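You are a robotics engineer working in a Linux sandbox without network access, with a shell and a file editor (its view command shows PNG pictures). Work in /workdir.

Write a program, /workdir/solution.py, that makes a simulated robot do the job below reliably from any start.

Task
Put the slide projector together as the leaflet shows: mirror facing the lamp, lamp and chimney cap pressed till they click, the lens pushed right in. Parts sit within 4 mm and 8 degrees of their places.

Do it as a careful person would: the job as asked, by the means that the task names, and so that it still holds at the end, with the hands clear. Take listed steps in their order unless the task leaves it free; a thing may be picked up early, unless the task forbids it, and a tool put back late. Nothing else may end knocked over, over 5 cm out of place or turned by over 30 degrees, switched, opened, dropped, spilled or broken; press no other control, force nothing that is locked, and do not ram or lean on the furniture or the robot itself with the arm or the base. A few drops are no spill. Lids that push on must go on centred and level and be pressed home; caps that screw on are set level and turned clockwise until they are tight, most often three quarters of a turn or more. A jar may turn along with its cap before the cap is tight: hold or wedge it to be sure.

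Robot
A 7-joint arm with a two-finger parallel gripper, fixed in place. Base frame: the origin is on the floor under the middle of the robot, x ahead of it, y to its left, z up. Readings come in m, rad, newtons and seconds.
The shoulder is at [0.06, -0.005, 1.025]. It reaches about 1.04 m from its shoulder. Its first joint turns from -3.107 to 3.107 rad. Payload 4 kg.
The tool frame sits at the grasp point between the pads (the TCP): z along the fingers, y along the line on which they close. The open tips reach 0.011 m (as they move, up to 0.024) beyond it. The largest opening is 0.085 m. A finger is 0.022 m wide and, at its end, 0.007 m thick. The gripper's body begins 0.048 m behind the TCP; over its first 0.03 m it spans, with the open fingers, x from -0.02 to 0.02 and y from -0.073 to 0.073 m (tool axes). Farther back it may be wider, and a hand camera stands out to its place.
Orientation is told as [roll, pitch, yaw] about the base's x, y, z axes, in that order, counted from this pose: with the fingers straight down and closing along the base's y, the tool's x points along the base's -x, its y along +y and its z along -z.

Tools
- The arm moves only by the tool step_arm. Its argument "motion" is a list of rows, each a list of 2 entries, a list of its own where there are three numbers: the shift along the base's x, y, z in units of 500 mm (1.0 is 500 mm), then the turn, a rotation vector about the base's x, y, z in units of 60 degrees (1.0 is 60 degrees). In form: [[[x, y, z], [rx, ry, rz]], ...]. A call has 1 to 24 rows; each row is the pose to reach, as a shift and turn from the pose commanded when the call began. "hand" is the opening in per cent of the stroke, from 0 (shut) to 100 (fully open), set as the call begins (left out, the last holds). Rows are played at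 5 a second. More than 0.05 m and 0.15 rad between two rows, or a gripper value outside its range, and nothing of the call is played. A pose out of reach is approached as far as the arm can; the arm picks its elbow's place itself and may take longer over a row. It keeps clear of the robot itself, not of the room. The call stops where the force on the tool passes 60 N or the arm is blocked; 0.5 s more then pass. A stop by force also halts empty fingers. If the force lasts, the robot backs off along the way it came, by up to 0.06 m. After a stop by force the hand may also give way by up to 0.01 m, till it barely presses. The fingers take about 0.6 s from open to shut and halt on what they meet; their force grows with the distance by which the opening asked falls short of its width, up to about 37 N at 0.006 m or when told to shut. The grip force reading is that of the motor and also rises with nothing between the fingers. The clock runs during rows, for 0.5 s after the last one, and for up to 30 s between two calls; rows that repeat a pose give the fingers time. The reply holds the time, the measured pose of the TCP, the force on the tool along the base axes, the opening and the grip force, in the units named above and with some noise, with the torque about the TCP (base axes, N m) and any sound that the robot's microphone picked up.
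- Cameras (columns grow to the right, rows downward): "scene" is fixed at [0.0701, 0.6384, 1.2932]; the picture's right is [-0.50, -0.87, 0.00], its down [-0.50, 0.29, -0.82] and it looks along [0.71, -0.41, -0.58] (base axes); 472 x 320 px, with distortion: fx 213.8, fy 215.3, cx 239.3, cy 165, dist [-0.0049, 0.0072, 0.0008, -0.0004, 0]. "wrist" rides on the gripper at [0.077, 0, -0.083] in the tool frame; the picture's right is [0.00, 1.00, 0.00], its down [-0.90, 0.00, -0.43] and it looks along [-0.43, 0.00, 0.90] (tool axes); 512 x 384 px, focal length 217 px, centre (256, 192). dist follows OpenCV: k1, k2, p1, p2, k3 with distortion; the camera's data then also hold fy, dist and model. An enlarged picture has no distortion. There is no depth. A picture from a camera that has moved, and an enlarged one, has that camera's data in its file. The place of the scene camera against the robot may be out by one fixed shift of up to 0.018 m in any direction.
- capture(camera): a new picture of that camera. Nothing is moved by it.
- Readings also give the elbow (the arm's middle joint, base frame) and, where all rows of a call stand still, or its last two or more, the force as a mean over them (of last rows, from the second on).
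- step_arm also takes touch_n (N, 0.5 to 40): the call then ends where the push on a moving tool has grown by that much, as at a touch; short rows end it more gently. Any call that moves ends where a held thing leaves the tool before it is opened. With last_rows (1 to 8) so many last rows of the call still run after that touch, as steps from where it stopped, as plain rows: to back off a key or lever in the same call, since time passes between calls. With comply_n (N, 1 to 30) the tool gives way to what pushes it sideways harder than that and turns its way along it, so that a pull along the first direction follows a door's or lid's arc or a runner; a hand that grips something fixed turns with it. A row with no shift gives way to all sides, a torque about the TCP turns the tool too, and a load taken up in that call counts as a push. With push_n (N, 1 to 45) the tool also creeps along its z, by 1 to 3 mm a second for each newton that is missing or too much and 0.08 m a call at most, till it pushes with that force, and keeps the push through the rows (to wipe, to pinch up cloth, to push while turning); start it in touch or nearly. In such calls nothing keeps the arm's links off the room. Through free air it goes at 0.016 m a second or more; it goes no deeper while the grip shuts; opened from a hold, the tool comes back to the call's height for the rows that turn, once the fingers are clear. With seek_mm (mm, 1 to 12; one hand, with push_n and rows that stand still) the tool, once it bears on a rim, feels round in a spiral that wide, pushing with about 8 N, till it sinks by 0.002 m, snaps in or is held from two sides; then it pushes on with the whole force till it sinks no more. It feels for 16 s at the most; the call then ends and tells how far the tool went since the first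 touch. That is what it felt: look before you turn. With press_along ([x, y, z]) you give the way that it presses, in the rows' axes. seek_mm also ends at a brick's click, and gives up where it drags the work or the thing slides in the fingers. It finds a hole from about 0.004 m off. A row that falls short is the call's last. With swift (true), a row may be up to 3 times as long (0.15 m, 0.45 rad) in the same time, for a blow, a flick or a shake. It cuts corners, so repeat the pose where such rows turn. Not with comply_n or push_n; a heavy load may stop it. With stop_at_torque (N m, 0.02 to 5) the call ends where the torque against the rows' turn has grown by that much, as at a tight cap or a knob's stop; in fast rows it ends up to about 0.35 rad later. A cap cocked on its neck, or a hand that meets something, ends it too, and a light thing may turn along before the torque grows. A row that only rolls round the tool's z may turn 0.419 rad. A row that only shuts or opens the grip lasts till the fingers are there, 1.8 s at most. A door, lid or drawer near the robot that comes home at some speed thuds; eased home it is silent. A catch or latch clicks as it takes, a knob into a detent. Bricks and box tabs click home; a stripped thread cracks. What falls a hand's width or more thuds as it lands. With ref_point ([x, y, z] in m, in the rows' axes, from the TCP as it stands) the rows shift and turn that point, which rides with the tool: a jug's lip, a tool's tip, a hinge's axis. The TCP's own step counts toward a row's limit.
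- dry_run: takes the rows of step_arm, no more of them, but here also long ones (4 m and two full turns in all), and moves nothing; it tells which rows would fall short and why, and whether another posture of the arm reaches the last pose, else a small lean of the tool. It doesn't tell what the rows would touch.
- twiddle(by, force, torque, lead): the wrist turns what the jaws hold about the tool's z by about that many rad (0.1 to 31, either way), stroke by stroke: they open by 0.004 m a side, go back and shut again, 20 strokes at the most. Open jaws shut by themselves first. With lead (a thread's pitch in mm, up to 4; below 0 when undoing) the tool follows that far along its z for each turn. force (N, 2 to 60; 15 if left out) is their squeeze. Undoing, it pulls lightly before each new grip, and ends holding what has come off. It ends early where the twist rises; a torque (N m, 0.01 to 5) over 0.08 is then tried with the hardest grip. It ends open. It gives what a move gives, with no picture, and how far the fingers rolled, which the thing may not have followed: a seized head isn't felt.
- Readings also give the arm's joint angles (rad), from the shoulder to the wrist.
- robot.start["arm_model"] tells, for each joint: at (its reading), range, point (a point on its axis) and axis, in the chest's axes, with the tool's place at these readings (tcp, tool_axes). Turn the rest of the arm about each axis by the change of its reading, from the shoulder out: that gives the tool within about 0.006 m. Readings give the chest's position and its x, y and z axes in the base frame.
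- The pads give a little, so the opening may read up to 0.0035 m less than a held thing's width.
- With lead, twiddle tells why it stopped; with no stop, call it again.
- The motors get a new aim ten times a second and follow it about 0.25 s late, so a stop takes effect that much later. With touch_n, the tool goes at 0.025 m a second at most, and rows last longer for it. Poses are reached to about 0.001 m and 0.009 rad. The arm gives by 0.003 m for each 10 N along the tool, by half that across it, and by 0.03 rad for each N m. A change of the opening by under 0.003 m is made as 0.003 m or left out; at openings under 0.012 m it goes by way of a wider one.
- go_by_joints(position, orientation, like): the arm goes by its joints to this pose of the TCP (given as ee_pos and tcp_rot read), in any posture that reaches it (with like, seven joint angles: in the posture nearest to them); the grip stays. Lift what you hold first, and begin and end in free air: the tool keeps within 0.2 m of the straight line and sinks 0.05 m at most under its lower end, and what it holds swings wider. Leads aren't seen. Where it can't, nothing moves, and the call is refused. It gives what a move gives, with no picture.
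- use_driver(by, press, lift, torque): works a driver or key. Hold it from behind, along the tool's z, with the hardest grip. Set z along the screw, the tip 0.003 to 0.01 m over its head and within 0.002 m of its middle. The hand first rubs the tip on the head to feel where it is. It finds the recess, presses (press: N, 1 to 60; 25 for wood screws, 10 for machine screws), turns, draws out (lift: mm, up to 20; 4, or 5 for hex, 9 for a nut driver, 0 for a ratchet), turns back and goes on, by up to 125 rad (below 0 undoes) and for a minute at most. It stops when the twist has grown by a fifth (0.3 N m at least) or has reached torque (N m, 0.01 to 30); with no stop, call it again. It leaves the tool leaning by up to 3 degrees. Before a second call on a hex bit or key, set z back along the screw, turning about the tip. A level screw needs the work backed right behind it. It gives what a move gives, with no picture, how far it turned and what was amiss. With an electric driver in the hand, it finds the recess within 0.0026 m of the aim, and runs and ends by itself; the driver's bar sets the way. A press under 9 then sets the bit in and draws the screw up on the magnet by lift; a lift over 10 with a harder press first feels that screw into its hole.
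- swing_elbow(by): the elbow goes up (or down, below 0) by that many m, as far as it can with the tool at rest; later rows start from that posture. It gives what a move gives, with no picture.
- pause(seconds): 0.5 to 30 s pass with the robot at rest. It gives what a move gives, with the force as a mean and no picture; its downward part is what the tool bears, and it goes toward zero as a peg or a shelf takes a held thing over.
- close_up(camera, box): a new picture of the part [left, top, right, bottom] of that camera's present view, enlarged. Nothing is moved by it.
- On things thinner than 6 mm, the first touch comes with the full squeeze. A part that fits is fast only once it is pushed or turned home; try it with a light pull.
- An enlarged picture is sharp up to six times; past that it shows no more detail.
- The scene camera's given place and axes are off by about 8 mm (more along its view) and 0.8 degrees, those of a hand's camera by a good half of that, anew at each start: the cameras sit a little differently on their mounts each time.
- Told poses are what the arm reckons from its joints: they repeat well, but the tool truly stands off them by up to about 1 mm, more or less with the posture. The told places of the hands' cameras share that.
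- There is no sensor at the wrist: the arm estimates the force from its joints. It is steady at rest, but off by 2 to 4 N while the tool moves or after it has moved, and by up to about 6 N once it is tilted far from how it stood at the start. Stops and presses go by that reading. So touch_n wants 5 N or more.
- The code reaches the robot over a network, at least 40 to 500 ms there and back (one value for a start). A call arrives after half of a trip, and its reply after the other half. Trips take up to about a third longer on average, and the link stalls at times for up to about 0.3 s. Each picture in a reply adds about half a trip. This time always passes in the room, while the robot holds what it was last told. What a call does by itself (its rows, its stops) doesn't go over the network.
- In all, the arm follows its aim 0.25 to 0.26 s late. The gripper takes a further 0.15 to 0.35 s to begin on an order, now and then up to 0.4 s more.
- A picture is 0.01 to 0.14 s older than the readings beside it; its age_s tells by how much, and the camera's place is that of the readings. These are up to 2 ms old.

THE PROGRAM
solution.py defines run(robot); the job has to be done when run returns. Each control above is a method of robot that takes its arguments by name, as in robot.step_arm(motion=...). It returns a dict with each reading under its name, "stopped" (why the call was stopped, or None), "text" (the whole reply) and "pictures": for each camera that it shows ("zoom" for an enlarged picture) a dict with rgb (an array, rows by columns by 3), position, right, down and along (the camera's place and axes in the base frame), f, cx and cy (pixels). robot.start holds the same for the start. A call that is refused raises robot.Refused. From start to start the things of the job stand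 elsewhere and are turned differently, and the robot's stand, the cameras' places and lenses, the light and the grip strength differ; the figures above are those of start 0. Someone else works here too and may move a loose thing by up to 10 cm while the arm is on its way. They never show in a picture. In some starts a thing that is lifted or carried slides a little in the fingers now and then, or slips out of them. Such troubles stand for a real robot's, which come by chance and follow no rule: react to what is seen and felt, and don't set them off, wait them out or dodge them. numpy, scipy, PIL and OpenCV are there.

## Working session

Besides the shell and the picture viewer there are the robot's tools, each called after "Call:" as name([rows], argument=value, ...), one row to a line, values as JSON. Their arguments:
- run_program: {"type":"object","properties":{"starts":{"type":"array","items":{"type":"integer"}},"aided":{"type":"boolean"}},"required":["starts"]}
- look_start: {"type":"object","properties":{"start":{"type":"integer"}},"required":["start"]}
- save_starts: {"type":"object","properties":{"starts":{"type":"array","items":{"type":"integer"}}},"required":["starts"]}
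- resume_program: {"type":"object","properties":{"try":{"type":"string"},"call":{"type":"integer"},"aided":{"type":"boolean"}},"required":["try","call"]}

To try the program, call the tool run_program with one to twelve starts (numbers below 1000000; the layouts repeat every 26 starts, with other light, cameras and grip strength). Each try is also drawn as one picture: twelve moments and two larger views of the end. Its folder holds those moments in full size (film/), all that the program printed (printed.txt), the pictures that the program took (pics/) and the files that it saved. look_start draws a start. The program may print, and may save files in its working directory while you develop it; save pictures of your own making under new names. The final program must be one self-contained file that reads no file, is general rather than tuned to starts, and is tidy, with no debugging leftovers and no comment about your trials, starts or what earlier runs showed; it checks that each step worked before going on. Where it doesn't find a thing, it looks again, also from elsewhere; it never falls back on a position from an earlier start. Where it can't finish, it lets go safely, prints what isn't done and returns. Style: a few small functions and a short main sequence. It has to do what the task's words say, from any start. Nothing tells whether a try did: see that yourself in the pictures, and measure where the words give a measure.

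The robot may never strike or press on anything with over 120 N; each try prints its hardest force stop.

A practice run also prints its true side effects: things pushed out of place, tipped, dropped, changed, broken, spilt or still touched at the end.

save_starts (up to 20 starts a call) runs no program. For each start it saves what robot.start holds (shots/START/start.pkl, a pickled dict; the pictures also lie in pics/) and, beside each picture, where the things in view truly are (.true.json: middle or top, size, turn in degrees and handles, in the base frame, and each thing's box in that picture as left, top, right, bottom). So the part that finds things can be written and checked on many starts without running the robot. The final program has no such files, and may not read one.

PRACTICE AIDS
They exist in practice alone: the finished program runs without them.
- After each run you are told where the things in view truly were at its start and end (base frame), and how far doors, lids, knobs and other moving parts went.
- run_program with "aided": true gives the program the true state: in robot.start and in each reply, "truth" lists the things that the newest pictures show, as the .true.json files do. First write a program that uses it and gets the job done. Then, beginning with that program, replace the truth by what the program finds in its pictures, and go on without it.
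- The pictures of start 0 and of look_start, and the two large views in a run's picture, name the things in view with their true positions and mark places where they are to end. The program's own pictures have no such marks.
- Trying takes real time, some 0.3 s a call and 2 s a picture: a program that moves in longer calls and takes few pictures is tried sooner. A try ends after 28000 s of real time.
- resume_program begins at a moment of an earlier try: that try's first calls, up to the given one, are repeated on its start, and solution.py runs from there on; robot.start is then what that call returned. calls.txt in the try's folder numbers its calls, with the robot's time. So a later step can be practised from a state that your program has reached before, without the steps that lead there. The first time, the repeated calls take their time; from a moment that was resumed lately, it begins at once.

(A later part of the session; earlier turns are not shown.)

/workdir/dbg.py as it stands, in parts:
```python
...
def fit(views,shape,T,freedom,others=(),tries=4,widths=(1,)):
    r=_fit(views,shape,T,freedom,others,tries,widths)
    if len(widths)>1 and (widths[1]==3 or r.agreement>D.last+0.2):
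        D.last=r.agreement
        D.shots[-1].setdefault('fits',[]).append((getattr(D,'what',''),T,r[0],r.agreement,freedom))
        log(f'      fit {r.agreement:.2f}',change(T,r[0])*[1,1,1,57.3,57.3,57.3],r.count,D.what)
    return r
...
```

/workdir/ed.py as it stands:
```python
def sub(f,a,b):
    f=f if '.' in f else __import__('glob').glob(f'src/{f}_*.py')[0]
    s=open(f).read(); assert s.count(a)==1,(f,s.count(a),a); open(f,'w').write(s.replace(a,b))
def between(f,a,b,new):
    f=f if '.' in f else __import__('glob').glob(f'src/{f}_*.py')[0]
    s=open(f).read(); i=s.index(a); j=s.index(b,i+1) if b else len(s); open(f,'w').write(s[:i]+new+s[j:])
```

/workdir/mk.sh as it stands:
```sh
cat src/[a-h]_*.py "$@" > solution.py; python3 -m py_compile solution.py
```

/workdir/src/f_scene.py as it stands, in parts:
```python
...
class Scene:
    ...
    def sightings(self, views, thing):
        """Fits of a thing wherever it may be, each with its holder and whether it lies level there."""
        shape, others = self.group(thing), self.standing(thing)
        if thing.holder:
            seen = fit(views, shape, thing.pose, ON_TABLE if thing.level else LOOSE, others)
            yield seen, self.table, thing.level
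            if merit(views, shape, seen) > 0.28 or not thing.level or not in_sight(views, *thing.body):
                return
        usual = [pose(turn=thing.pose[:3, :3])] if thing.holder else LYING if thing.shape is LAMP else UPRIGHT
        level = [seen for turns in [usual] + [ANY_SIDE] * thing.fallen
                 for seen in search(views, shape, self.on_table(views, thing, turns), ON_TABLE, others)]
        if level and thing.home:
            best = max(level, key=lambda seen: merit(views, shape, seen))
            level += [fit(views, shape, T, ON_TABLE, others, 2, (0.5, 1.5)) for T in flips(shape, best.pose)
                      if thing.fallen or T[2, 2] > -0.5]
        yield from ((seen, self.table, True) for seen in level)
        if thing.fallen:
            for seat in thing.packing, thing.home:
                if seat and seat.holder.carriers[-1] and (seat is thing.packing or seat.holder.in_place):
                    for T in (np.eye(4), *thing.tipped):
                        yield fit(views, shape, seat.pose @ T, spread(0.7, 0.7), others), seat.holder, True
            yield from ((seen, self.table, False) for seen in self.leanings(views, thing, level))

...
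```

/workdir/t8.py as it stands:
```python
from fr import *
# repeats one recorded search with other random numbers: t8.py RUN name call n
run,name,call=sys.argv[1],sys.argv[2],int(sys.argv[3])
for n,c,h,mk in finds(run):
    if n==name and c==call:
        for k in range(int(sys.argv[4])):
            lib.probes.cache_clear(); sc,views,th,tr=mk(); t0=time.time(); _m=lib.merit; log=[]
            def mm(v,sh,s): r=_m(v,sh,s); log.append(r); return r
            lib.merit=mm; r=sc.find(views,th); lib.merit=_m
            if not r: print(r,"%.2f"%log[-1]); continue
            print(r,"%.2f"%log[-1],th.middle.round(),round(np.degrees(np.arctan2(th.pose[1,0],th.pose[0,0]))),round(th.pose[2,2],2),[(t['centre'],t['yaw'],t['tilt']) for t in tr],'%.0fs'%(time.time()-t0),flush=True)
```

```bash
cd /workdir && python3 - <<'EOF'
from ed import *
sub('f','        if level and thing.home:\n','        if level:\n')
sub('f','others, 2, (0.5, 1.5)) for T in flips','others, 2, (0.5, 1.5, 3)) for T in flips')
EOF
python3 t8.py 048_start5 'slide block' 17 8 > o1.txt & python3 t8.py 048_start5 'slide block' 29 8; wait; cat o1.txt; sh mk.sh dbg.py; awk 'length>120' src/*.py
```

```text
True 0.31 [ 491. -278.  749.] -90 1.0 [([0.491, -0.278, 0.754], -90.0, 0)] 4s
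True 0.30 [ 491. -278.  750.] -90 1.0 [([0.491, -0.278, 0.754], -90.0, 0)] 4s
True 0.31 [ 491. -278.  750.] -90 1.0 [([0.491, -0.278, 0.754], -90.0, 0)] 4s
True 0.30 [ 491. -278.  749.] -90 1.0 [([0.491, -0.278, 0.754], -90.0, 0)] 4s
True 0.30 [ 491. -278.  750.] -90 1.0 [([0.491, -0.278, 0.754], -90.0, 0)] 5s
True 0.30 [ 491. -278.  750.] -90 1.0 [([0.491, -0.278, 0.754], -90.0, 0)] 5s
True 0.34 [ 491. -278.  749.] -90 1.0 [([0.491, -0.278, 0.754], -90.0, 0)] 4s
True 0.33 [ 491. -278.  750.] -90 1.0 [([0.491, -0.278, 0.754], -90.0, 0)] 4s
True 0.32 [ 491. -278.  750.] -90 1.0 [([0.491, -0.278, 0.754], -90.0, 0)] 4s
True 0.31 [ 491. -278.  750.] -90 1.0 [([0.491, -0.278, 0.754], -90.0, 0)] 4s
True 0.32 [ 491. -278.  750.] -90 1.0 [([0.491, -0.278, 0.754], -90.0, 0)] 4s
True 0.31 [ 491. -278.  749.] -90 1.0 [([0.491, -0.278, 0.754], -90.0, 0)] 4s
True 0.32 [ 491. -278.  750.] -90 1.0 [([0.491, -0.278, 0.754], -90.0, 0)] 4s
True 0.33 [ 491. -278.  750.] -90 1.0 [([0.491, -0.278, 0.754], -90.0, 0)] 4s
True 0.35 [ 491. -278.  749.] -90 1.0 [([0.491, -0.278, 0.754], -90.0, 0)] 4s
True 0.34 [ 491. -278.  749.] -90 1.0 [([0.491, -0.278, 0.754], -90.0, 0)] 4s
```

Call:
run_program(starts=[185,186,187,188,189,190,191,192,193,194], aided=true)

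```text
start 185: the program ran to its end; ended at 20 s after 11 calls; force stops 0; side effects: none; picture: runs/049_start185/film.png
truly, at the start (base frame, m): projector base middle [0.623, -0.015, 0.782], turned 171.0 degrees; lamp mirror middle [0.526, 0.35, 0.779], turned -111.0 degrees; condenser lens middle [0.54, 0.386, 0.779], turned -111.0 degrees; heat filter middle [0.498, 0.279, 0.779], turned -111.0 degrees; condenser lens middle [0.512, 0.315, 0.779], turned -111.0 degrees; lamp hood middle [0.764, 0.2, 0.785], turned -97.0 degrees; slide carrier middle [0.576, -0.171, 0.773], turned -105.0 degrees; mountain slide middle [0.575, -0.217, 0.769], turned -105.0 degrees; mountain slide middle [0.565, -0.254, 0.769], turned -105.0 degrees; projection lens middle [0.549, -0.309, 0.781], turned -105.0 degrees; projector lamp middle [0.584, 0.161, 0.753], turned -46.0 degrees; chimney cap middle [0.702, -0.259, 0.751], turned -30.0 degrees; slide block middle [0.567, -0.246, 0.754], turned -105.0 degrees
truly, at the end (base frame, m): projector base middle [0.623, -0.015, 0.782], turned 171.0 degrees; lamp mirror middle [0.526, 0.35, 0.779], turned -111.0 degrees; condenser lens middle [0.54, 0.386, 0.779], turned -111.0 degrees; heat filter middle [0.498, 0.279, 0.779], turned -111.0 degrees; condenser lens middle [0.512, 0.315, 0.779], turned -111.0 degrees; lamp hood middle [0.764, 0.2, 0.785], turned -97.0 degrees; slide carrier middle [0.576, -0.171, 0.773], turned -105.0 degrees; mountain slide middle [0.575, -0.217, 0.769], turned -105.0 degrees; mountain slide middle [0.565, -0.254, 0.769], turned -105.0 degrees; projection lens middle [0.549, -0.309, 0.781], turned -105.0 degrees; projector lamp middle [0.584, 0.161, 0.753], turned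 -46.0 degrees; chimney cap middle [0.702, -0.259, 0.751], turned -30.0 degrees; optics block middle [0.514, 0.319, 0.75], turned -111.0 degrees
CRASH pace' object has no attribute 'last'. Did you mean: 'lost'?

start 186: the program ran to its end; ended at 20 s after 11 calls; force stops 0; side effects: none; picture: runs/049_start186/film.png
truly, at the start (base frame, m): projector base middle [0.529, 0.025, 0.782], turned 150.0 degrees; lamp mirror middle [0.513, 0.425, 0.779], turned -124.0 degrees; condenser lens middle [0.534, 0.457, 0.779], turned -124.0 degrees; heat filter middle [0.47, 0.362, 0.779], turned -124.0 degrees; condenser lens middle [0.492, 0.394, 0.779], turned -124.0 degrees; lamp hood middle [0.646, 0.315, 0.785], turned 86.0 degrees; slide carrier middle [0.536, -0.204, 0.773], turned -119.0 degrees; mountain slide middle [0.523, -0.25, 0.769], turned -119.0 degrees; mountain slide middle [0.505, -0.283, 0.769], turned -119.0 degrees; projection lens middle [0.477, -0.333, 0.781], turned -119.0 degrees; projector lamp middle [0.488, 0.226, 0.752], turned 112.0 degrees; chimney cap middle [0.726, -0.048, 0.751], turned 163.0 degrees; optics block middle [0.494, 0.397, 0.75], turned -124.0 degrees
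truly, at the end (base frame, m): projector base middle [0.529, 0.025, 0.782], turned 150.0 degrees; lamp mirror middle [0.513, 0.425, 0.779], turned -124.0 degrees; condenser lens middle [0.534, 0.457, 0.779], turned -124.0 degrees; heat filter middle [0.47, 0.362, 0.779], turned -124.0 degrees; condenser lens middle [0.492, 0.394, 0.779], turned -124.0 degrees; lamp hood middle [0.646, 0.315, 0.785], turned 86.0 degrees; slide carrier middle [0.536, -0.204, 0.773], turned -119.0 degrees; mountain slide middle [0.523, -0.25, 0.769], turned -119.0 degrees; mountain slide middle [0.505, -0.283, 0.769], turned -119.0 degrees; projection lens middle [0.477, -0.333, 0.781], turned -119.0 degrees; projector lamp middle [0.488, 0.226, 0.752], turned 112.0 degrees; chimney cap middle [0.726, -0.048, 0.751], turned 163.0 degrees; optics block middle [0.494, 0.397, 0.75], turned -124.0 degrees
CRASH pace' object has no attribute 'last'. Did you mean: 'lost'?

start 187: the program ran to its end; ended at 18 s after 11 calls; force stops 0; side effects: none; picture: runs/049_start187/film.png
truly, at the start (base frame, m): projector base middle [0.591, -0.012, 0.782], turned 10.0 degrees; lamp mirror middle [0.431, 0.354, 0.779], turned -87.0 degrees; condenser lens middle [0.429, 0.392, 0.779], turned -87.0 degrees; heat filter middle [0.436, 0.278, 0.779], turned -87.0 degrees; condenser lens middle [0.433, 0.316, 0.779], turned -87.0 degrees; lamp hood middle [0.651, 0.403, 0.785], turned -1.0 degrees; slide carrier middle [0.48, -0.203, 0.773], turned -90.0 degrees; mountain slide middle [0.491, -0.249, 0.769], turned -90.0 degrees; mountain slide middle [0.491, -0.287, 0.769], turned -90.0 degrees; projection lens middle [0.49, -0.344, 0.781], turned -90.0 degrees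; projector lamp middle [0.551, 0.27, 0.753], turned 65.0 degrees; chimney cap middle [0.706, -0.163, 0.751], turned -97.0 degrees; optics block middle [0.433, 0.32, 0.75], turned -87.0 degrees
truly, at the end (base frame, m): projector base middle [0.591, -0.012, 0.782], turned 10.0 degrees; lamp mirror middle [0.431, 0.354, 0.779], turned -87.0 degrees; condenser lens middle [0.429, 0.392, 0.779], turned -87.0 degrees; heat filter middle [0.436, 0.278, 0.779], turned -87.0 degrees; condenser lens middle [0.433, 0.316, 0.779], turned -87.0 degrees; lamp hood middle [0.651, 0.403, 0.785], turned -1.0 degrees; slide carrier middle [0.48, -0.203, 0.773], turned -90.0 degrees; mountain slide middle [0.491, -0.249, 0.769], turned -90.0 degrees; mountain slide middle [0.491, -0.287, 0.769], turned -90.0 degrees; projection lens middle [0.49, -0.344, 0.781], turned -90.0 degrees; projector lamp middle [0.551, 0.27, 0.753], turned 65.0 degrees; chimney cap middle [0.706, -0.163, 0.751], turned -97.0 degrees; optics block middle [0.433, 0.32, 0.75], turned -87.0 degrees
CRASH pace' object has no attribute 'last'. Did you mean: 'lost'?

start 188: the program ran to its end; ended at 17 s after 11 calls; force stops 0; side effects: none; picture: runs/049_start188/film.png
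truly, at the start (base frame, m): projector base middle [0.613, 0.039, 0.782], turned 123.0 degrees; lamp mirror middle [0.452, 0.335, 0.779], turned -100.0 degrees; condenser lens middle [0.458, 0.372, 0.779], turned -100.0 degrees; heat filter middle [0.438, 0.26, 0.779], turned -100.0 degrees; condenser lens middle [0.445, 0.297, 0.779], turned -100.0 degrees; lamp hood middle [0.85, 0.333, 0.785], turned -126.0 degrees; slide carrier middle [0.468, -0.208, 0.773], turned -85.0 degrees; mountain slide middle [0.483, -0.252, 0.769], turned -85.0 degrees; mountain slide middle [0.487, -0.29, 0.769], turned -85.0 degrees; projection lens middle [0.492, -0.347, 0.781], turned -85.0 degrees; projector lamp middle [0.617, 0.276, 0.753], turned 153.0 degrees; chimney cap middle [0.619, -0.253, 0.751], turned 138.0 degrees; optics block middle [0.446, 0.301, 0.75], turned -100.0 degrees
truly, at the end (base frame, m): projector base middle [0.613, 0.039, 0.782], turned 123.0 degrees; lamp mirror middle [0.452, 0.335, 0.779], turned -100.0 degrees; condenser lens middle [0.458, 0.372, 0.779], turned -100.0 degrees; heat filter middle [0.438, 0.26, 0.779], turned -100.0 degrees; condenser lens middle [0.445, 0.297, 0.779], turned -100.0 degrees; lamp hood middle [0.85, 0.333, 0.785], turned -126.0 degrees; slide carrier middle [0.468, -0.208, 0.773], turned -85.0 degrees; mountain slide middle [0.483, -0.252, 0.769], turned -85.0 degrees; mountain slide middle [0.487, -0.29, 0.769], turned -85.0 degrees; projection lens middle [0.492, -0.347, 0.781], turned -85.0 degrees; projector lamp middle [0.617, 0.276, 0.753], turned 153.0 degrees; chimney cap middle [0.619, -0.253, 0.751], turned 138.0 degrees; optics block middle [0.446, 0.301, 0.75], turned -100.0 degrees
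CRASH pace' object has no attribute 'last'. Did you mean: 'lost'?

start 189: the program ran to its end; ended at 18 s after 11 calls; force stops 0; side effects: none; picture: runs/049_start189/film.png
truly, at the start (base frame, m): projector base middle [0.577, 0.026, 0.782], turned -89.0 degrees; lamp mirror middle [0.521, 0.454, 0.779], turned -99.0 degrees; condenser lens middle [0.527, 0.492, 0.779], turned -99.0 degrees; heat filter middle [0.508, 0.379, 0.779], turned -99.0 degrees; condenser lens middle [0.514, 0.417, 0.779], turned -99.0 degrees; lamp hood middle [0.743, 0.182, 0.785], turned -20.0 degrees; slide carrier middle [0.537, -0.18, 0.773], turned -80.0 degrees; mountain slide middle [0.555, -0.223, 0.769], turned -80.0 degrees; mountain slide middle [0.562, -0.261, 0.769], turned -80.0 degrees; projection lens middle [0.572, -0.317, 0.781], turned -80.0 degrees; projector lamp middle [0.715, 0.316, 0.753], turned -155.0 degrees; chimney cap middle [0.716, -0.105, 0.751], turned 88.0 degrees; slide block middle [0.56, -0.252, 0.754], turned -80.0 degrees
truly, at the end (base frame, m): projector base middle [0.577, 0.026, 0.782], turned -89.0 degrees; lamp mirror middle [0.521, 0.454, 0.779], turned -99.0 degrees; condenser lens middle [0.527, 0.492, 0.779], turned -99.0 degrees; heat filter middle [0.508, 0.379, 0.779], turned -99.0 degrees; condenser lens middle [0.514, 0.417, 0.779], turned -99.0 degrees; lamp hood middle [0.743, 0.182, 0.785], turned -20.0 degrees; slide carrier middle [0.537, -0.18, 0.773], turned -80.0 degrees; mountain slide middle [0.555, -0.223, 0.769], turned -80.0 degrees; mountain slide middle [0.562, -0.261, 0.769], turned -80.0 degrees; projection lens middle [0.572, -0.317, 0.781], turned -80.0 degrees; projector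 lamp middle [0.715, 0.316, 0.753], turned -155.0 degrees; chimney cap middle [0.716, -0.105, 0.751], turned 88.0 degrees; optics block middle [0.515, 0.421, 0.75], turned -99.0 degrees
CRASH pace' object has no attribute 'last'. Did you mean: 'lost'?

start 190: the program ran to its end; ended at 17 s after 11 calls; force stops 0; side effects: none; picture: runs/049_start190/film.png
truly, at the start (base frame, m): projector base middle [0.713, 0.076, 0.782], turned -98.0 degrees; lamp mirror middle [0.571, 0.328, 0.779], turned -91.0 degrees; condenser lens middle [0.571, 0.366, 0.779], turned -91.0 degrees; heat filter middle [0.57, 0.252, 0.779], turned -91.0 degrees; condenser lens middle [0.57, 0.29, 0.779], turned -91.0 degrees; lamp hood middle [0.803, 0.343, 0.785], turned 52.0 degrees; slide carrier middle [0.579, -0.311, 0.773], turned -74.0 degrees; mountain slide middle [0.602, -0.352, 0.769], turned -74.0 degrees; mountain slide middle [0.613, -0.388, 0.769], turned -74.0 degrees; projection lens middle [0.629, -0.443, 0.781], turned -74.0 degrees; projector lamp middle [0.578, -0.017, 0.753], turned 134.0 degrees; chimney cap middle [0.741, -0.147, 0.751], turned -141.0 degrees; slide block middle [0.61, -0.38, 0.754], turned -74.0 degrees
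truly, at the end (base frame, m): projector base middle [0.713, 0.076, 0.782], turned -98.0 degrees; lamp mirror middle [0.571, 0.328, 0.779], turned -91.0 degrees; condenser lens middle [0.571, 0.366, 0.779], turned -91.0 degrees; heat filter middle [0.57, 0.252, 0.779], turned -91.0 degrees; condenser lens middle [0.57, 0.29, 0.779], turned -91.0 degrees; lamp hood middle [0.803, 0.343, 0.785], turned 52.0 degrees; slide carrier middle [0.579, -0.311, 0.773], turned -74.0 degrees; projector lamp middle [0.578, -0.017, 0.753], turned 134.0 degrees; chimney cap middle [0.741, -0.147, 0.751], turned -141.0 degrees; optics block middle [0.57, 0.294, 0.75], turned -91.0 degrees
CRASH pace' object has no attribute 'last'. Did you mean: 'lost'?

start 191: the program ran to its end; ended at 18 s after 11 calls; force stops 0; side effects: none; picture: runs/049_start191/film.png
truly, at the start (base frame, m): projector base middle [0.685, 0.089, 0.782], turned -166.0 degrees; lamp mirror middle [0.639, 0.383, 0.779], turned -113.0 degrees; condenser lens middle [0.654, 0.418, 0.779], turned -113.0 degrees; heat filter middle [0.609, 0.313, 0.779], turned -113.0 degrees; condenser lens middle [0.624, 0.348, 0.779], turned -113.0 degrees; lamp hood middle [0.828, 0.483, 0.785], turned -149.0 degrees; slide carrier middle [0.593, -0.118, 0.773], turned -78.0 degrees; mountain slide middle [0.613, -0.16, 0.769], turned -78.0 degrees; mountain slide middle [0.621, -0.197, 0.769], turned -78.0 degrees; projection lens middle [0.633, -0.254, 0.781], turned -78.0 degrees; projector lamp middle [0.51, 0.41, 0.752], turned 175.0 degrees; chimney cap middle [0.793, -0.038, 0.751], turned 103.0 degrees; optics block middle [0.626, 0.352, 0.75], turned -113.0 degrees
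truly, at the end (base frame, m): projector base middle [0.685, 0.089, 0.782], turned -166.0 degrees; lamp mirror middle [0.639, 0.383, 0.779], turned -113.0 degrees; condenser lens middle [0.654, 0.418, 0.779], turned -113.0 degrees; heat filter middle [0.609, 0.313, 0.779], turned -113.0 degrees; condenser lens middle [0.624, 0.348, 0.779], turned -113.0 degrees; lamp hood middle [0.828, 0.483, 0.785], turned -149.0 degrees; slide carrier middle [0.593, -0.118, 0.773], turned -78.0 degrees; mountain slide middle [0.613, -0.16, 0.769], turned -78.0 degrees; mountain slide middle [0.621, -0.197, 0.769], turned -78.0 degrees; projection lens middle [0.633, -0.254, 0.781], turned -78.0 degrees; projector lamp middle [0.51, 0.41, 0.752], turned 175.0 degrees; chimney cap middle [0.793, -0.038, 0.751], turned 103.0 degrees; optics block middle [0.626, 0.352, 0.75], turned -113.0 degrees
CRASH pace' object has no attribute 'last'. Did you mean: 'lost'?

start 192: the program ran to its end; ended at 20 s after 11 calls; force stops 0; side effects: none; picture: runs/049_start192/film.png
truly, at the start (base frame, m): projector base middle [0.529, 0.168, 0.782], turned -107.0 degrees; lamp mirror middle [0.564, 0.51, 0.779], turned -89.0 degrees; condenser lens middle [0.563, 0.548, 0.779], turned -89.0 degrees; heat filter middle [0.565, 0.434, 0.779], turned -89.0 degrees; condenser lens middle [0.565, 0.472, 0.779], turned -89.0 degrees; lamp hood middle [0.804, 0.481, 0.785], turned -4.0 degrees; slide carrier middle [0.619, -0.065, 0.773], turned -54.0 degrees; mountain slide middle [0.655, -0.096, 0.769], turned -54.0 degrees; mountain slide middle [0.677, -0.126, 0.769], turned -54.0 degrees; projection lens middle [0.711, -0.172, 0.781], turned -54.0 degrees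; projector lamp middle [0.497, 0.372, 0.753], turned -14.0 degrees; chimney cap middle [0.687, 0.132, 0.751], turned 100.0 degrees; slide block middle [0.672, -0.119, 0.754], turned -54.0 degrees
truly, at the end (base frame, m): projector base middle [0.529, 0.168, 0.782], turned -107.0 degrees; lamp mirror middle [0.564, 0.51, 0.779], turned -89.0 degrees; condenser lens middle [0.563, 0.548, 0.779], turned -89.0 degrees; heat filter middle [0.565, 0.434, 0.779], turned -89.0 degrees; condenser lens middle [0.565, 0.472, 0.779], turned -89.0 degrees; lamp hood middle [0.804, 0.481, 0.785], turned -4.0 degrees; slide carrier middle [0.619, -0.065, 0.773], turned -54.0 degrees; mountain slide middle [0.655, -0.096, 0.769], turned -54.0 degrees; mountain slide middle [0.677, -0.126, 0.769], turned -54.0 degrees; projection lens middle [0.711, -0.172, 0.781], turned -54.0 degrees; projector lamp middle [0.497, 0.372, 0.753], turned -14.0 degrees; chimney cap middle [0.687, 0.132, 0.751], turned 100.0 degrees; optics block middle [0.565, 0.476, 0.75], turned -89.0 degrees
CRASH pace' object has no attribute 'last'. Did you mean: 'lost'?

start 193: the program ran to its end; ended at 18 s after 11 calls; force stops 0; side effects: none; picture: runs/049_start193/film.png
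truly, at the start (base frame, m): projector base middle [0.674, -0.033, 0.782], turned 152.0 degrees; lamp mirror middle [0.625, 0.255, 0.779], turned -93.0 degrees; condenser lens middle [0.627, 0.293, 0.779], turned -93.0 degrees; heat filter middle [0.622, 0.179, 0.779], turned -93.0 degrees; condenser lens middle [0.624, 0.217, 0.779], turned -93.0 degrees; lamp hood middle [0.837, 0.358, 0.785], turned 69.0 degrees; slide carrier middle [0.573, -0.208, 0.773], turned -71.0 degrees; mountain slide middle [0.598, -0.247, 0.769], turned -71.0 degrees; mountain slide middle [0.611, -0.283, 0.769], turned -71.0 degrees; projection lens middle [0.63, -0.337, 0.781], turned -71.0 degrees; projector lamp middle [0.744, 0.169, 0.753], turned 76.0 degrees; chimney cap middle [0.795, -0.232, 0.751], turned -75.0 degrees; slide block middle [0.608, -0.275, 0.754], turned -71.0 degrees
truly, at the end (base frame, m): projector base middle [0.674, -0.033, 0.782], turned 152.0 degrees; lamp mirror middle [0.625, 0.255, 0.779], turned -93.0 degrees; condenser lens middle [0.627, 0.293, 0.779], turned -93.0 degrees; heat filter middle [0.622, 0.179, 0.779], turned -93.0 degrees; condenser lens middle [0.624, 0.217, 0.779], turned -93.0 degrees; lamp hood middle [0.837, 0.358, 0.785], turned 69.0 degrees; slide carrier middle [0.573, -0.208, 0.773], turned -71.0 degrees; mountain slide middle [0.598, -0.247, 0.769], turned -71.0 degrees; mountain slide middle [0.611, -0.283, 0.769], turned -71.0 degrees; projection lens middle [0.63, -0.337, 0.781], turned -71.0 degrees; projector lamp middle [0.744, 0.169, 0.753], turned 76.0 degrees; chimney cap middle [0.795, -0.232, 0.751], turned -75.0 degrees; optics block middle [0.624, 0.221, 0.75], turned -93.0 degrees
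CRASH pace' object has no attribute 'last'. Did you mean: 'lost'?

start 194: the program ran to its end; ended at 19 s after 11 calls; force stops 0; side effects: none; picture: runs/049_start194/film.png
truly, at the start (base frame, m): projector base middle [0.57, -0.029, 0.782], turned -56.0 degrees; lamp mirror middle [0.482, 0.277, 0.779], turned -86.0 degrees; condenser lens middle [0.48, 0.315, 0.779], turned -86.0 degrees; heat filter middle [0.487, 0.201, 0.779], turned -86.0 degrees; condenser lens middle [0.484, 0.239, 0.779], turned -86.0 degrees; lamp hood middle [0.722, 0.288, 0.785], turned 125.0 degrees; slide carrier middle [0.516, -0.248, 0.773], turned -107.0 degrees; mountain slide middle [0.513, -0.294, 0.769], turned -107.0 degrees; mountain slide middle [0.502, -0.331, 0.769], turned -107.0 degrees; projection lens middle [0.485, -0.385, 0.781], turned -107.0 degrees; projector lamp middle [0.587, 0.318, 0.753], turned 13.0 degrees; chimney cap middle [0.684, -0.234, 0.751], turned 123.0 degrees; slide block middle [0.504, -0.322, 0.754], turned -107.0 degrees
truly, at the end (base frame, m): projector base middle [0.57, -0.029, 0.782], turned -56.0 degrees; lamp mirror middle [0.482, 0.277, 0.779], turned -86.0 degrees; condenser lens middle [0.48, 0.315, 0.779], turned -86.0 degrees; heat filter middle [0.487, 0.201, 0.779], turned -86.0 degrees; condenser lens middle [0.484, 0.239, 0.779], turned -86.0 degrees; lamp hood middle [0.722, 0.288, 0.785], turned 125.0 degrees; slide carrier middle [0.516, -0.248, 0.773], turned -107.0 degrees; mountain slide middle [0.513, -0.294, 0.769], turned -107.0 degrees; mountain slide middle [0.502, -0.331, 0.769], turned -107.0 degrees; projection lens middle [0.485, -0.385, 0.781], turned -107.0 degrees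; projector lamp middle [0.587, 0.318, 0.753], turned 13.0 degrees; chimney cap middle [0.684, -0.234, 0.751], turned 123.0 degrees; optics block middle [0.484, 0.243, 0.75], turned -86.0 degrees
CRASH pace' object has no attribute 'last'. Did you mean: 'lost'?
```

```bash
cd /workdir && python3 - <<'EOF'
from ed import *
sub('dbg.py','if len(widths)>1 and (widths[1]==3','if len(widths)>1 and widths[0]==1 and (widths[1]==3')
EOF
sh mk.sh dbg.py; rm -rf runs/049_*/shots.pkl; df -h . | tail -1
```

```text
/dev/vda        252G   13G   69G  16% /
```

Call:
run_program(starts=[185,186,187,188,189,190,191,192,193,194], aided=true)

```text
start 185: the program ran to its end; ended at 639 s after 250 calls; force stops 0; side effects: none; picture: runs/050_start185/film.png
truly, at the start (base frame, m): projector base middle [0.623, -0.015, 0.782], turned 171.0 degrees; lamp mirror middle [0.526, 0.35, 0.779], turned -111.0 degrees; condenser lens middle [0.54, 0.386, 0.779], turned -111.0 degrees; heat filter middle [0.498, 0.279, 0.779], turned -111.0 degrees; condenser lens middle [0.512, 0.315, 0.779], turned -111.0 degrees; lamp hood middle [0.764, 0.2, 0.785], turned -97.0 degrees; slide carrier middle [0.576, -0.171, 0.773], turned -105.0 degrees; mountain slide middle [0.575, -0.217, 0.769], turned -105.0 degrees; mountain slide middle [0.565, -0.254, 0.769], turned -105.0 degrees; projection lens middle [0.549, -0.309, 0.781], turned -105.0 degrees; projector lamp middle [0.584, 0.161, 0.753], turned -46.0 degrees; chimney cap middle [0.702, -0.259, 0.751], turned -30.0 degrees; slide block middle [0.567, -0.246, 0.754], turned -105.0 degrees
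truly, at the end (base frame, m): projector base middle [0.623, -0.015, 0.782], turned 171.0 degrees; lamp hood middle [0.66, -0.02, 0.809], turned 171.0 degrees; slide carrier middle [0.563, 0.026, 0.777], turned 171.0 degrees; mountain slide middle [0.558, -0.004, 0.794], turned 171.0 degrees; mountain slide middle [0.567, 0.057, 0.794], turned 171.0 degrees; projection lens middle [0.51, 0.002, 0.793], turned 171.0 degrees; chimney cap middle [0.689, -0.025, 0.858], turned 101.0 degrees; slide block middle [0.567, -0.245, 0.754], turned -106.0 degrees

start 186: the program ran to its end; ended at 737 s after 303 calls; force stops 0; side effects: none; picture: runs/050_start186/film.png
truly, at the start (base frame, m): projector base middle [0.529, 0.025, 0.782], turned 150.0 degrees; lamp mirror middle [0.513, 0.425, 0.779], turned -124.0 degrees; condenser lens middle [0.534, 0.457, 0.779], turned -124.0 degrees; heat filter middle [0.47, 0.362, 0.779], turned -124.0 degrees; condenser lens middle [0.492, 0.394, 0.779], turned -124.0 degrees; lamp hood middle [0.646, 0.315, 0.785], turned 86.0 degrees; slide carrier middle [0.536, -0.204, 0.773], turned -119.0 degrees; mountain slide middle [0.523, -0.25, 0.769], turned -119.0 degrees; mountain slide middle [0.505, -0.283, 0.769], turned -119.0 degrees; projection lens middle [0.477, -0.333, 0.781], turned -119.0 degrees; projector lamp middle [0.488, 0.226, 0.752], turned 112.0 degrees; chimney cap middle [0.726, -0.048, 0.751], turned 163.0 degrees; optics block middle [0.494, 0.397, 0.75], turned -124.0 degrees
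truly, at the end (base frame, m): projector base middle [0.529, 0.025, 0.782], turned 150.0 degrees; heat filter middle [0.531, 0.024, 0.784], turned 150.0 degrees; condenser lens middle [0.507, 0.039, 0.783], turned 149.0 degrees; lamp hood middle [0.561, 0.006, 0.809], turned 150.0 degrees; slide carrier middle [0.488, 0.086, 0.777], turned 150.0 degrees; mountain slide middle [0.473, 0.059, 0.794], turned 150.0 degrees; mountain slide middle [0.504, 0.112, 0.794], turned 150.0 degrees; projection lens middle [0.43, 0.083, 0.793], turned 150.0 degrees; chimney cap middle [0.586, -0.008, 0.858], turned -130.0 degrees; slide block middle [0.509, -0.275, 0.754], turned -119.0 degrees

start 187: the program ran to its end; ended at 575 s after 264 calls; force stops 0; side effects: none; picture: runs/050_start187/film.png
truly, at the start (base frame, m): projector base middle [0.591, -0.012, 0.782], turned 10.0 degrees; lamp mirror middle [0.431, 0.354, 0.779], turned -87.0 degrees; condenser lens middle [0.429, 0.392, 0.779], turned -87.0 degrees; heat filter middle [0.436, 0.278, 0.779], turned -87.0 degrees; condenser lens middle [0.433, 0.316, 0.779], turned -87.0 degrees; lamp hood middle [0.651, 0.403, 0.785], turned -1.0 degrees; slide carrier middle [0.48, -0.203, 0.773], turned -90.0 degrees; mountain slide middle [0.491, -0.249, 0.769], turned -90.0 degrees; mountain slide middle [0.491, -0.287, 0.769], turned -90.0 degrees; projection lens middle [0.49, -0.344, 0.781], turned -90.0 degrees; projector lamp middle [0.551, 0.27, 0.753], turned 65.0 degrees; chimney cap middle [0.706, -0.163, 0.751], turned -97.0 degrees; optics block middle [0.433, 0.32, 0.75], turned -87.0 degrees
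truly, at the end (base frame, m): projector base middle [0.591, -0.012, 0.782], turned 10.0 degrees; heat filter middle [0.589, -0.013, 0.784], turned 10.0 degrees; condenser lens middle [0.617, -0.008, 0.784], turned 10.0 degrees; lamp hood middle [0.556, -0.02, 0.809], turned 10.0 degrees; slide carrier middle [0.662, -0.031, 0.777], turned 11.0 degrees; mountain slide middle [0.656, -0.001, 0.794], turned 11.0 degrees; mountain slide middle [0.668, -0.062, 0.794], turned 11.0 degrees; projection lens middle [0.703, 0.008, 0.793], turned 10.0 degrees; chimney cap middle [0.527, -0.025, 0.858], turned -148.0 degrees; slide block middle [0.491, -0.278, 0.754], turned -90.0 degrees

start 188: the program ran to its end; ended at 634 s after 281 calls; force stops 0; side effects: none; picture: runs/050_start188/film.png
truly, at the start (base frame, m): projector base middle [0.613, 0.039, 0.782], turned 123.0 degrees; lamp mirror middle [0.452, 0.335, 0.779], turned -100.0 degrees; condenser lens middle [0.458, 0.372, 0.779], turned -100.0 degrees; heat filter middle [0.438, 0.26, 0.779], turned -100.0 degrees; condenser lens middle [0.445, 0.297, 0.779], turned -100.0 degrees; lamp hood middle [0.85, 0.333, 0.785], turned -126.0 degrees; slide carrier middle [0.468, -0.208, 0.773], turned -85.0 degrees; mountain slide middle [0.483, -0.252, 0.769], turned -85.0 degrees; mountain slide middle [0.487, -0.29, 0.769], turned -85.0 degrees; projection lens middle [0.492, -0.347, 0.781], turned -85.0 degrees; projector lamp middle [0.617, 0.276, 0.753], turned 153.0 degrees; chimney cap middle [0.619, -0.253, 0.751], turned 138.0 degrees; optics block middle [0.446, 0.301, 0.75], turned -100.0 degrees
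truly, at the end (base frame, m): projector base middle [0.613, 0.039, 0.782], turned 123.0 degrees; lamp hood middle [0.633, 0.009, 0.809], turned 123.0 degrees; slide carrier middle [0.604, 0.111, 0.777], turned 123.0 degrees; mountain slide middle [0.578, 0.094, 0.794], turned 123.0 degrees; mountain slide middle [0.629, 0.127, 0.794], turned 123.0 degrees; projection lens middle [0.551, 0.134, 0.793], turned 123.0 degrees; chimney cap middle [0.649, -0.016, 0.858], turned 72.0 degrees; optics block middle [0.447, 0.301, 0.75], turned -100.0 degrees; projector leaflet middle [0.85, -0.069, 0.873], turned -92.0 degrees

start 189: the program ran to its end; ended at 582 s after 265 calls; force stops 0; side effects: none; picture: runs/050_start189/film.png
truly, at the start (base frame, m): projector base middle [0.577, 0.026, 0.782], turned -89.0 degrees; lamp mirror middle [0.521, 0.454, 0.779], turned -99.0 degrees; condenser lens middle [0.527, 0.492, 0.779], turned -99.0 degrees; heat filter middle [0.508, 0.379, 0.779], turned -99.0 degrees; condenser lens middle [0.514, 0.417, 0.779], turned -99.0 degrees; lamp hood middle [0.743, 0.182, 0.785], turned -20.0 degrees; slide carrier middle [0.537, -0.18, 0.773], turned -80.0 degrees; mountain slide middle [0.555, -0.223, 0.769], turned -80.0 degrees; mountain slide middle [0.562, -0.261, 0.769], turned -80.0 degrees; projection lens middle [0.572, -0.317, 0.781], turned -80.0 degrees; projector lamp middle [0.715, 0.316, 0.753], turned -155.0 degrees; chimney cap middle [0.716, -0.105, 0.751], turned 88.0 degrees; slide block middle [0.56, -0.252, 0.754], turned -80.0 degrees
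truly, at the end (base frame, m): projector base middle [0.577, 0.026, 0.782], turned -90.0 degrees; heat filter middle [0.577, 0.028, 0.784], turned -90.0 degrees; condenser lens middle [0.577, 0.0, 0.784], turned -90.0 degrees; lamp hood middle [0.576, 0.063, 0.809], turned -89.0 degrees; slide carrier middle [0.546, -0.041, 0.777], turned -90.0 degrees; mountain slide middle [0.577, -0.04, 0.794], turned -90.0 degrees; mountain slide middle [0.515, -0.041, 0.794], turned -90.0 degrees; projection lens middle [0.578, -0.088, 0.793], turned -90.0 degrees; chimney cap middle [0.576, 0.092, 0.858], turned -76.0 degrees; slide block middle [0.56, -0.252, 0.754], turned -80.0 degrees

start 190: the program ran to its end; ended at 591 s after 273 calls; force stops 0; side effects: none; picture: runs/050_start190/film.png
truly, at the start (base frame, m): projector base middle [0.713, 0.076, 0.782], turned -98.0 degrees; lamp mirror middle [0.571, 0.328, 0.779], turned -91.0 degrees; condenser lens middle [0.571, 0.366, 0.779], turned -91.0 degrees; heat filter middle [0.57, 0.252, 0.779], turned -91.0 degrees; condenser lens middle [0.57, 0.29, 0.779], turned -91.0 degrees; lamp hood middle [0.803, 0.343, 0.785], turned 52.0 degrees; slide carrier middle [0.579, -0.311, 0.773], turned -74.0 degrees; mountain slide middle [0.602, -0.352, 0.769], turned -74.0 degrees; mountain slide middle [0.613, -0.388, 0.769], turned -74.0 degrees; projection lens middle [0.629, -0.443, 0.781], turned -74.0 degrees; projector lamp middle [0.578, -0.017, 0.753], turned 134.0 degrees; chimney cap middle [0.741, -0.147, 0.751], turned -141.0 degrees; slide block middle [0.61, -0.38, 0.754], turned -74.0 degrees
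truly, at the end (base frame, m): projector base middle [0.713, 0.076, 0.782], turned -98.0 degrees; lamp hood middle [0.719, 0.113, 0.809], turned -98.0 degrees; slide carrier middle [0.673, 0.015, 0.777], turned -98.0 degrees; mountain slide middle [0.703, 0.01, 0.794], turned -98.0 degrees; mountain slide middle [0.642, 0.02, 0.794], turned -98.0 degrees; projection lens middle [0.697, -0.037, 0.793], turned -98.0 degrees; chimney cap middle [0.723, 0.142, 0.858], turned -83.0 degrees; optics block middle [0.57, 0.294, 0.75], turned -91.0 degrees

start 191: the program ran to its end; ended at 569 s after 268 calls; force stops 0; side effects: none; picture: runs/050_start191/film.png
truly, at the start (base frame, m): projector base middle [0.685, 0.089, 0.782], turned -166.0 degrees; lamp mirror middle [0.639, 0.383, 0.779], turned -113.0 degrees; condenser lens middle [0.654, 0.418, 0.779], turned -113.0 degrees; heat filter middle [0.609, 0.313, 0.779], turned -113.0 degrees; condenser lens middle [0.624, 0.348, 0.779], turned -113.0 degrees; lamp hood middle [0.828, 0.483, 0.785], turned -149.0 degrees; slide carrier middle [0.593, -0.118, 0.773], turned -78.0 degrees; mountain slide middle [0.613, -0.16, 0.769], turned -78.0 degrees; mountain slide middle [0.621, -0.197, 0.769], turned -78.0 degrees; projection lens middle [0.633, -0.254, 0.781], turned -78.0 degrees; projector lamp middle [0.51, 0.41, 0.752], turned 175.0 degrees; chimney cap middle [0.793, -0.038, 0.751], turned 103.0 degrees; optics block middle [0.626, 0.352, 0.75], turned -113.0 degrees
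truly, at the end (base frame, m): projector base middle [0.685, 0.089, 0.782], turned -166.0 degrees; condenser lens middle [0.66, 0.083, 0.784], turned -166.0 degrees; lamp hood middle [0.721, 0.098, 0.809], turned -166.0 degrees; slide carrier middle [0.613, 0.103, 0.777], turned -166.0 degrees; mountain slide middle [0.621, 0.074, 0.794], turned -166.0 degrees; mountain slide middle [0.606, 0.133, 0.794], turned -166.0 degrees; projection lens middle [0.574, 0.062, 0.793], turned -166.0 degrees; chimney cap middle [0.75, 0.105, 0.858], turned -149.0 degrees; slide block middle [0.619, -0.188, 0.754], turned -78.0 degrees

start 192: the program ran to its end; ended at 1412 s after 527 calls; force stops 0; side effects: none; picture: runs/050_start192/film.png
truly, at the start (base frame, m): projector base middle [0.529, 0.168, 0.782], turned -107.0 degrees; lamp mirror middle [0.564, 0.51, 0.779], turned -89.0 degrees; condenser lens middle [0.563, 0.548, 0.779], turned -89.0 degrees; heat filter middle [0.565, 0.434, 0.779], turned -89.0 degrees; condenser lens middle [0.565, 0.472, 0.779], turned -89.0 degrees; lamp hood middle [0.804, 0.481, 0.785], turned -4.0 degrees; slide carrier middle [0.619, -0.065, 0.773], turned -54.0 degrees; mountain slide middle [0.655, -0.096, 0.769], turned -54.0 degrees; mountain slide middle [0.677, -0.126, 0.769], turned -54.0 degrees; projection lens middle [0.711, -0.172, 0.781], turned -54.0 degrees; projector lamp middle [0.497, 0.372, 0.753], turned -14.0 degrees; chimney cap middle [0.687, 0.132, 0.751], turned 100.0 degrees; slide block middle [0.672, -0.119, 0.754], turned -54.0 degrees
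truly, at the end (base frame, m): projector base middle [0.53, 0.169, 0.782], turned -107.0 degrees; lamp mirror middle [0.559, 0.264, 0.784], turned -107.0 degrees; condenser lens middle [0.539, 0.197, 0.784], turned -108.0 degrees; heat filter middle [0.531, 0.171, 0.784], turned -107.0 degrees; condenser lens middle [0.521, 0.145, 0.783], turned -107.0 degrees; lamp hood middle [0.679, 0.04, 0.791], turned 23.0 degrees; slide carrier middle [0.48, 0.115, 0.777], turned -108.0 degrees; mountain slide middle [0.509, 0.106, 0.794], turned -108.0 degrees; mountain slide middle [0.451, 0.125, 0.794], turned -108.0 degrees; projection lens middle [0.495, 0.06, 0.793], turned -107.0 degrees; projector lamp middle [0.549, 0.232, 0.784], turned -93.0 degrees; chimney cap middle [0.671, -0.014, 0.806], turned 44.0 degrees; slide block middle [0.672, -0.119, 0.754], turned -54.0 degrees

start 193: the program ran to its end; ended at 673 s after 286 calls; force stops 0; side effects: none; picture: runs/050_start193/film.png
truly, at the start (base frame, m): projector base middle [0.674, -0.033, 0.782], turned 152.0 degrees; lamp mirror middle [0.625, 0.255, 0.779], turned -93.0 degrees; condenser lens middle [0.627, 0.293, 0.779], turned -93.0 degrees; heat filter middle [0.622, 0.179, 0.779], turned -93.0 degrees; condenser lens middle [0.624, 0.217, 0.779], turned -93.0 degrees; lamp hood middle [0.837, 0.358, 0.785], turned 69.0 degrees; slide carrier middle [0.573, -0.208, 0.773], turned -71.0 degrees; mountain slide middle [0.598, -0.247, 0.769], turned -71.0 degrees; mountain slide middle [0.611, -0.283, 0.769], turned -71.0 degrees; projection lens middle [0.63, -0.337, 0.781], turned -71.0 degrees; projector lamp middle [0.744, 0.169, 0.753], turned 76.0 degrees;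 chimney cap middle [0.795, -0.232, 0.751], turned -75.0 degrees; slide block middle [0.608, -0.275, 0.754], turned -71.0 degrees
truly, at the end (base frame, m): projector base middle [0.674, -0.033, 0.782], turned 152.0 degrees; heat filter middle [0.676, -0.033, 0.784], turned 152.0 degrees; condenser lens middle [0.65, -0.02, 0.784], turned 152.0 degrees; lamp hood middle [0.706, -0.05, 0.809], turned 152.0 degrees; slide carrier middle [0.63, 0.026, 0.777], turned 152.0 degrees; mountain slide middle [0.616, -0.002, 0.794], turned 152.0 degrees; mountain slide middle [0.644, 0.053, 0.794], turned 152.0 degrees; projection lens middle [0.573, 0.022, 0.793], turned 152.0 degrees; chimney cap middle [0.732, -0.064, 0.858], turned -43.0 degrees; slide block middle [0.608, -0.274, 0.754], turned -71.0 degrees; optics block middle [0.623, 0.221, 0.75], turned -93.0 degrees

start 194: the program ran to its end; ended at 638 s after 279 calls; force stops 0; side effects: none; picture: runs/050_start194/film.png
truly, at the start (base frame, m): projector base middle [0.57, -0.029, 0.782], turned -56.0 degrees; lamp mirror middle [0.482, 0.277, 0.779], turned -86.0 degrees; condenser lens middle [0.48, 0.315, 0.779], turned -86.0 degrees; heat filter middle [0.487, 0.201, 0.779], turned -86.0 degrees; condenser lens middle [0.484, 0.239, 0.779], turned -86.0 degrees; lamp hood middle [0.722, 0.288, 0.785], turned 125.0 degrees; slide carrier middle [0.516, -0.248, 0.773], turned -107.0 degrees; mountain slide middle [0.513, -0.294, 0.769], turned -107.0 degrees; mountain slide middle [0.502, -0.331, 0.769], turned -107.0 degrees; projection lens middle [0.485, -0.385, 0.781], turned -107.0 degrees; projector lamp middle [0.587, 0.318, 0.753], turned 13.0 degrees; chimney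 cap middle [0.684, -0.234, 0.751], turned 123.0 degrees; slide block middle [0.504, -0.322, 0.754], turned -107.0 degrees
truly, at the end (base frame, m): projector base middle [0.569, -0.027, 0.782], turned -55.0 degrees; lamp hood middle [0.548, 0.003, 0.809], turned -55.0 degrees; slide carrier middle [0.582, -0.099, 0.777], turned -55.0 degrees; mountain slide middle [0.607, -0.081, 0.794], turned -55.0 degrees; mountain slide middle [0.556, -0.116, 0.794], turned -55.0 degrees; projection lens middle [0.635, -0.122, 0.793], turned -56.0 degrees; chimney cap middle [0.532, 0.027, 0.858], turned -97.0 degrees; optics block middle [0.484, 0.243, 0.75], turned -86.0 degrees; slide block middle [0.504, -0.322, 0.754], turned -107.0 degrees
```

```bash
cd /workdir; grep -H 'TROUBLE\|Traceback' runs/050_*/log.txt | cut -c10-130; grep -n '^==\|TROUBLE\|PRINT\|find hood\|find chimney\|find base' runs/050_start192/log.txt | cut -c1-140
```

```text
start186/log.txt:  !! TROUBLE the lamp cannot be brought home from where it is
start186/log.txt:  !! TROUBLE the arm stopped: stopped in row 3: the held thing left the tool; the commanded pose is now 
start192/log.txt:  !! TROUBLE the lamp does not go in
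start192/log.txt:  !! TROUBLE the hood is not where it was
start192/log.txt:  !! TROUBLE the hood is not between the fingers
start192/log.txt:  !! TROUBLE the hood is not between the fingers
start192/log.txt:  !! TROUBLE the hood is not between the fingers
start192/log.txt:  !! TROUBLE the arm stopped: stopped in row 2: the force on the tool changed by as much as was asked; t
start192/log.txt:  !! TROUBLE the arm stopped: stopped in row 3: the force on the tool changed by as much as was asked; t
start192/log.txt:  !! TROUBLE the hood is not between the fingers
start192/log.txt:  !! TROUBLE the hood is not between the fingers
start192/log.txt:  !! TROUBLE it failed too often
15:    find base 1 True 0.43 level err [ 0.  -2.1  0.3] yaw -0.2 tilt 0.2/0 4.4s
30:    find base 0 True 0.50 level err [0.4 0.4 0.5] yaw -0.2 tilt 0.1/0 0.4s
34:    find hood 1 True 0.44 level err [ 0.  -0.3  0.1] yaw 0.3 tilt 0.4/0 2.4s
36:    find chimney cap 1 True 0.53 level err [0.4 0.1 0.1] yaw -48.9 tilt 0.1/0 3.2s
38:== lamp  (179s real)
103:  !! TROUBLE the lamp does not go in
104:  PRINT Trouble: the lamp does not go in
120:    find base 0 True 0.56 level err [0.4 0.3 0.5] yaw -0.2 tilt 0.1/0 0.4s
124:    find hood 0 True 0.41 level err [-0.1 -0.4  0.1] yaw 0.2 tilt 0.4/0 0.2s
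125:    find chimney cap 0 True 0.52 level err [ 0.4 -0.1  0.1] yaw -48.8 tilt 0.1/0 0.2s
127:== lamp  (285s real)
170:== mirror  (339s real)
229:== rear condenser  (380s real)
283:== front condenser  (421s real)
339:== heat filter  (461s real)
403:    find base 0 True 0.36 level err [0.1 0.2 0.4] yaw -0.3 tilt 0.1/0 0.8s
407:    find hood 0 True 0.44 level err [-1.5 -1.1  0.1] yaw 0.3 tilt 0.4/0 0.1s
408:    find chimney cap 0 True 0.54 level err [0.3 0.2 0.1] yaw -51.8 tilt 0.1/0 0.2s
420:== hood  (528s real)
483:== chimney cap  (588s real)
553:    find base 0 True 0.41 level err [0.1 0.4 0.4] yaw -0.3 tilt 0.1/0 0.7s
567:== slide carrier  (667s real)
701:    find base 0 True 0.34 level err [0.1 0.7 0.5] yaw -0.3 tilt 0.0/0 0.7s
718:== first slide  (823s real)
790:== second slide  (881s real)
871:== lens  (987s real)
936:    find base 0 True 0.17 level err [-0.6  0.4  0.4] yaw -0.3 tilt 0.0/0 6.4s
947:    find hood 1 True 0.17 LOOSE err [-5.3 -0.2 26.7] yaw 2.8 tilt 94.5/90 34.4s
970:== hood  (1101s real)
997:  !! TROUBLE the hood is not where it was
998:  PRINT Trouble: the hood is not where it was
1014:    find base 0 True 0.32 level err [-0.3 -0.1  0.4] yaw -0.2 tilt 0.0/0 0.9s
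1024:    find hood 1 True 0.51 LOOSE err [-0.1 -0.  -0.1] yaw 0.1 tilt 89.7/90 34.2s
1026:== hood  (1226s real)
1058:  !! TROUBLE the hood is not between the fingers
1059:  PRINT Trouble: the hood is not between the fingers
1075:    find base 0 True 0.31 level err [-0.4 -0.3  0.4] yaw -0.2 tilt 0.0/0 0.8s
1085:    find hood 1 True 0.51 LOOSE err [0.  0.2 0. ] yaw 0.4 tilt 89.9/90 35.8s
1087:== hood  (1329s real)
1119:  !! TROUBLE the hood is not between the fingers
1120:  PRINT Trouble: the hood is not between the fingers
1136:    find base 0 True 0.31 level err [-0.3 -0.   0.3] yaw -0.3 tilt 0.0/0 0.8s
1146:    find hood 1 True 0.52 LOOSE err [0.4 0.1 0. ] yaw 0.2 tilt 89.7/90 34.2s
1148:== hood  (1433s real)
1180:  !! TROUBLE the hood is not between the fingers
1181:  PRINT Trouble: the hood is not between the fingers
1197:    find base 0 True 0.32 level err [-0.3  0.1  0.3] yaw -0.3 tilt 0.0/0 0.9s
1207:    find hood 1 True 0.48 LOOSE err [-0.  -0.  -0.1] yaw 0.1 tilt 89.7/90 35.8s
1209:== hood  (1542s real)
1238:  !! TROUBLE the arm stopped: stopped in row 2: the force on the tool changed by as much as was asked; the commanded pose now lies on t
1239:  PRINT Trouble: the arm stopped: stopped in row 2: the force on the tool changed by as much as was asked; the commanded pose now lies 
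1255:    find base 0 True 0.31 level err [-0.3 -0.   0.3] yaw -0.2 tilt 0.1/0 1.0s
1259:    find hood 0 True 0.53 LOOSE err [ 0.6  0.9 -0.7] yaw -0.2 tilt 89.4/90 0.4s
1261:== hood  (1595s real)
1290:  !! TROUBLE the arm stopped: stopped in row 3: the force on the tool changed by as much as was asked; the commanded pose now lies on t
1291:  PRINT Trouble: the arm stopped: stopped in row 3: the force on the tool changed by as much as was asked; the commanded pose now lies 
1307:    find base 0 True 0.33 level err [-0.3 -0.   0.2] yaw -0.3 tilt 0.1/0 1.0s
1311:    find hood 0 False 0.04   0.4s
1318:    find hood 1 True 0.53 LOOSE err [-0.1  0.1 -0.8] yaw 0.1 tilt 72.4/73 36.6s
1320:== hood  (1681s real)
1354:  !! TROUBLE the hood is not between the fingers
1355:  PRINT Trouble: the hood is not between the fingers
1371:    find base 0 True 0.31 level err [-0.5 -0.1  0.2] yaw -0.3 tilt 0.1/0 0.8s
1381:    find hood 1 True 0.53 LOOSE err [0.4 0.3 0.2] yaw -0.4 tilt 73.0/73 37.5s
1383:== hood  (1781s real)
1415:  !! TROUBLE the hood is not between the fingers
1416:  PRINT Trouble: the hood is not between the fingers
1417:  !! TROUBLE it failed too often
1420:  PRINT Not in place: hood.
```

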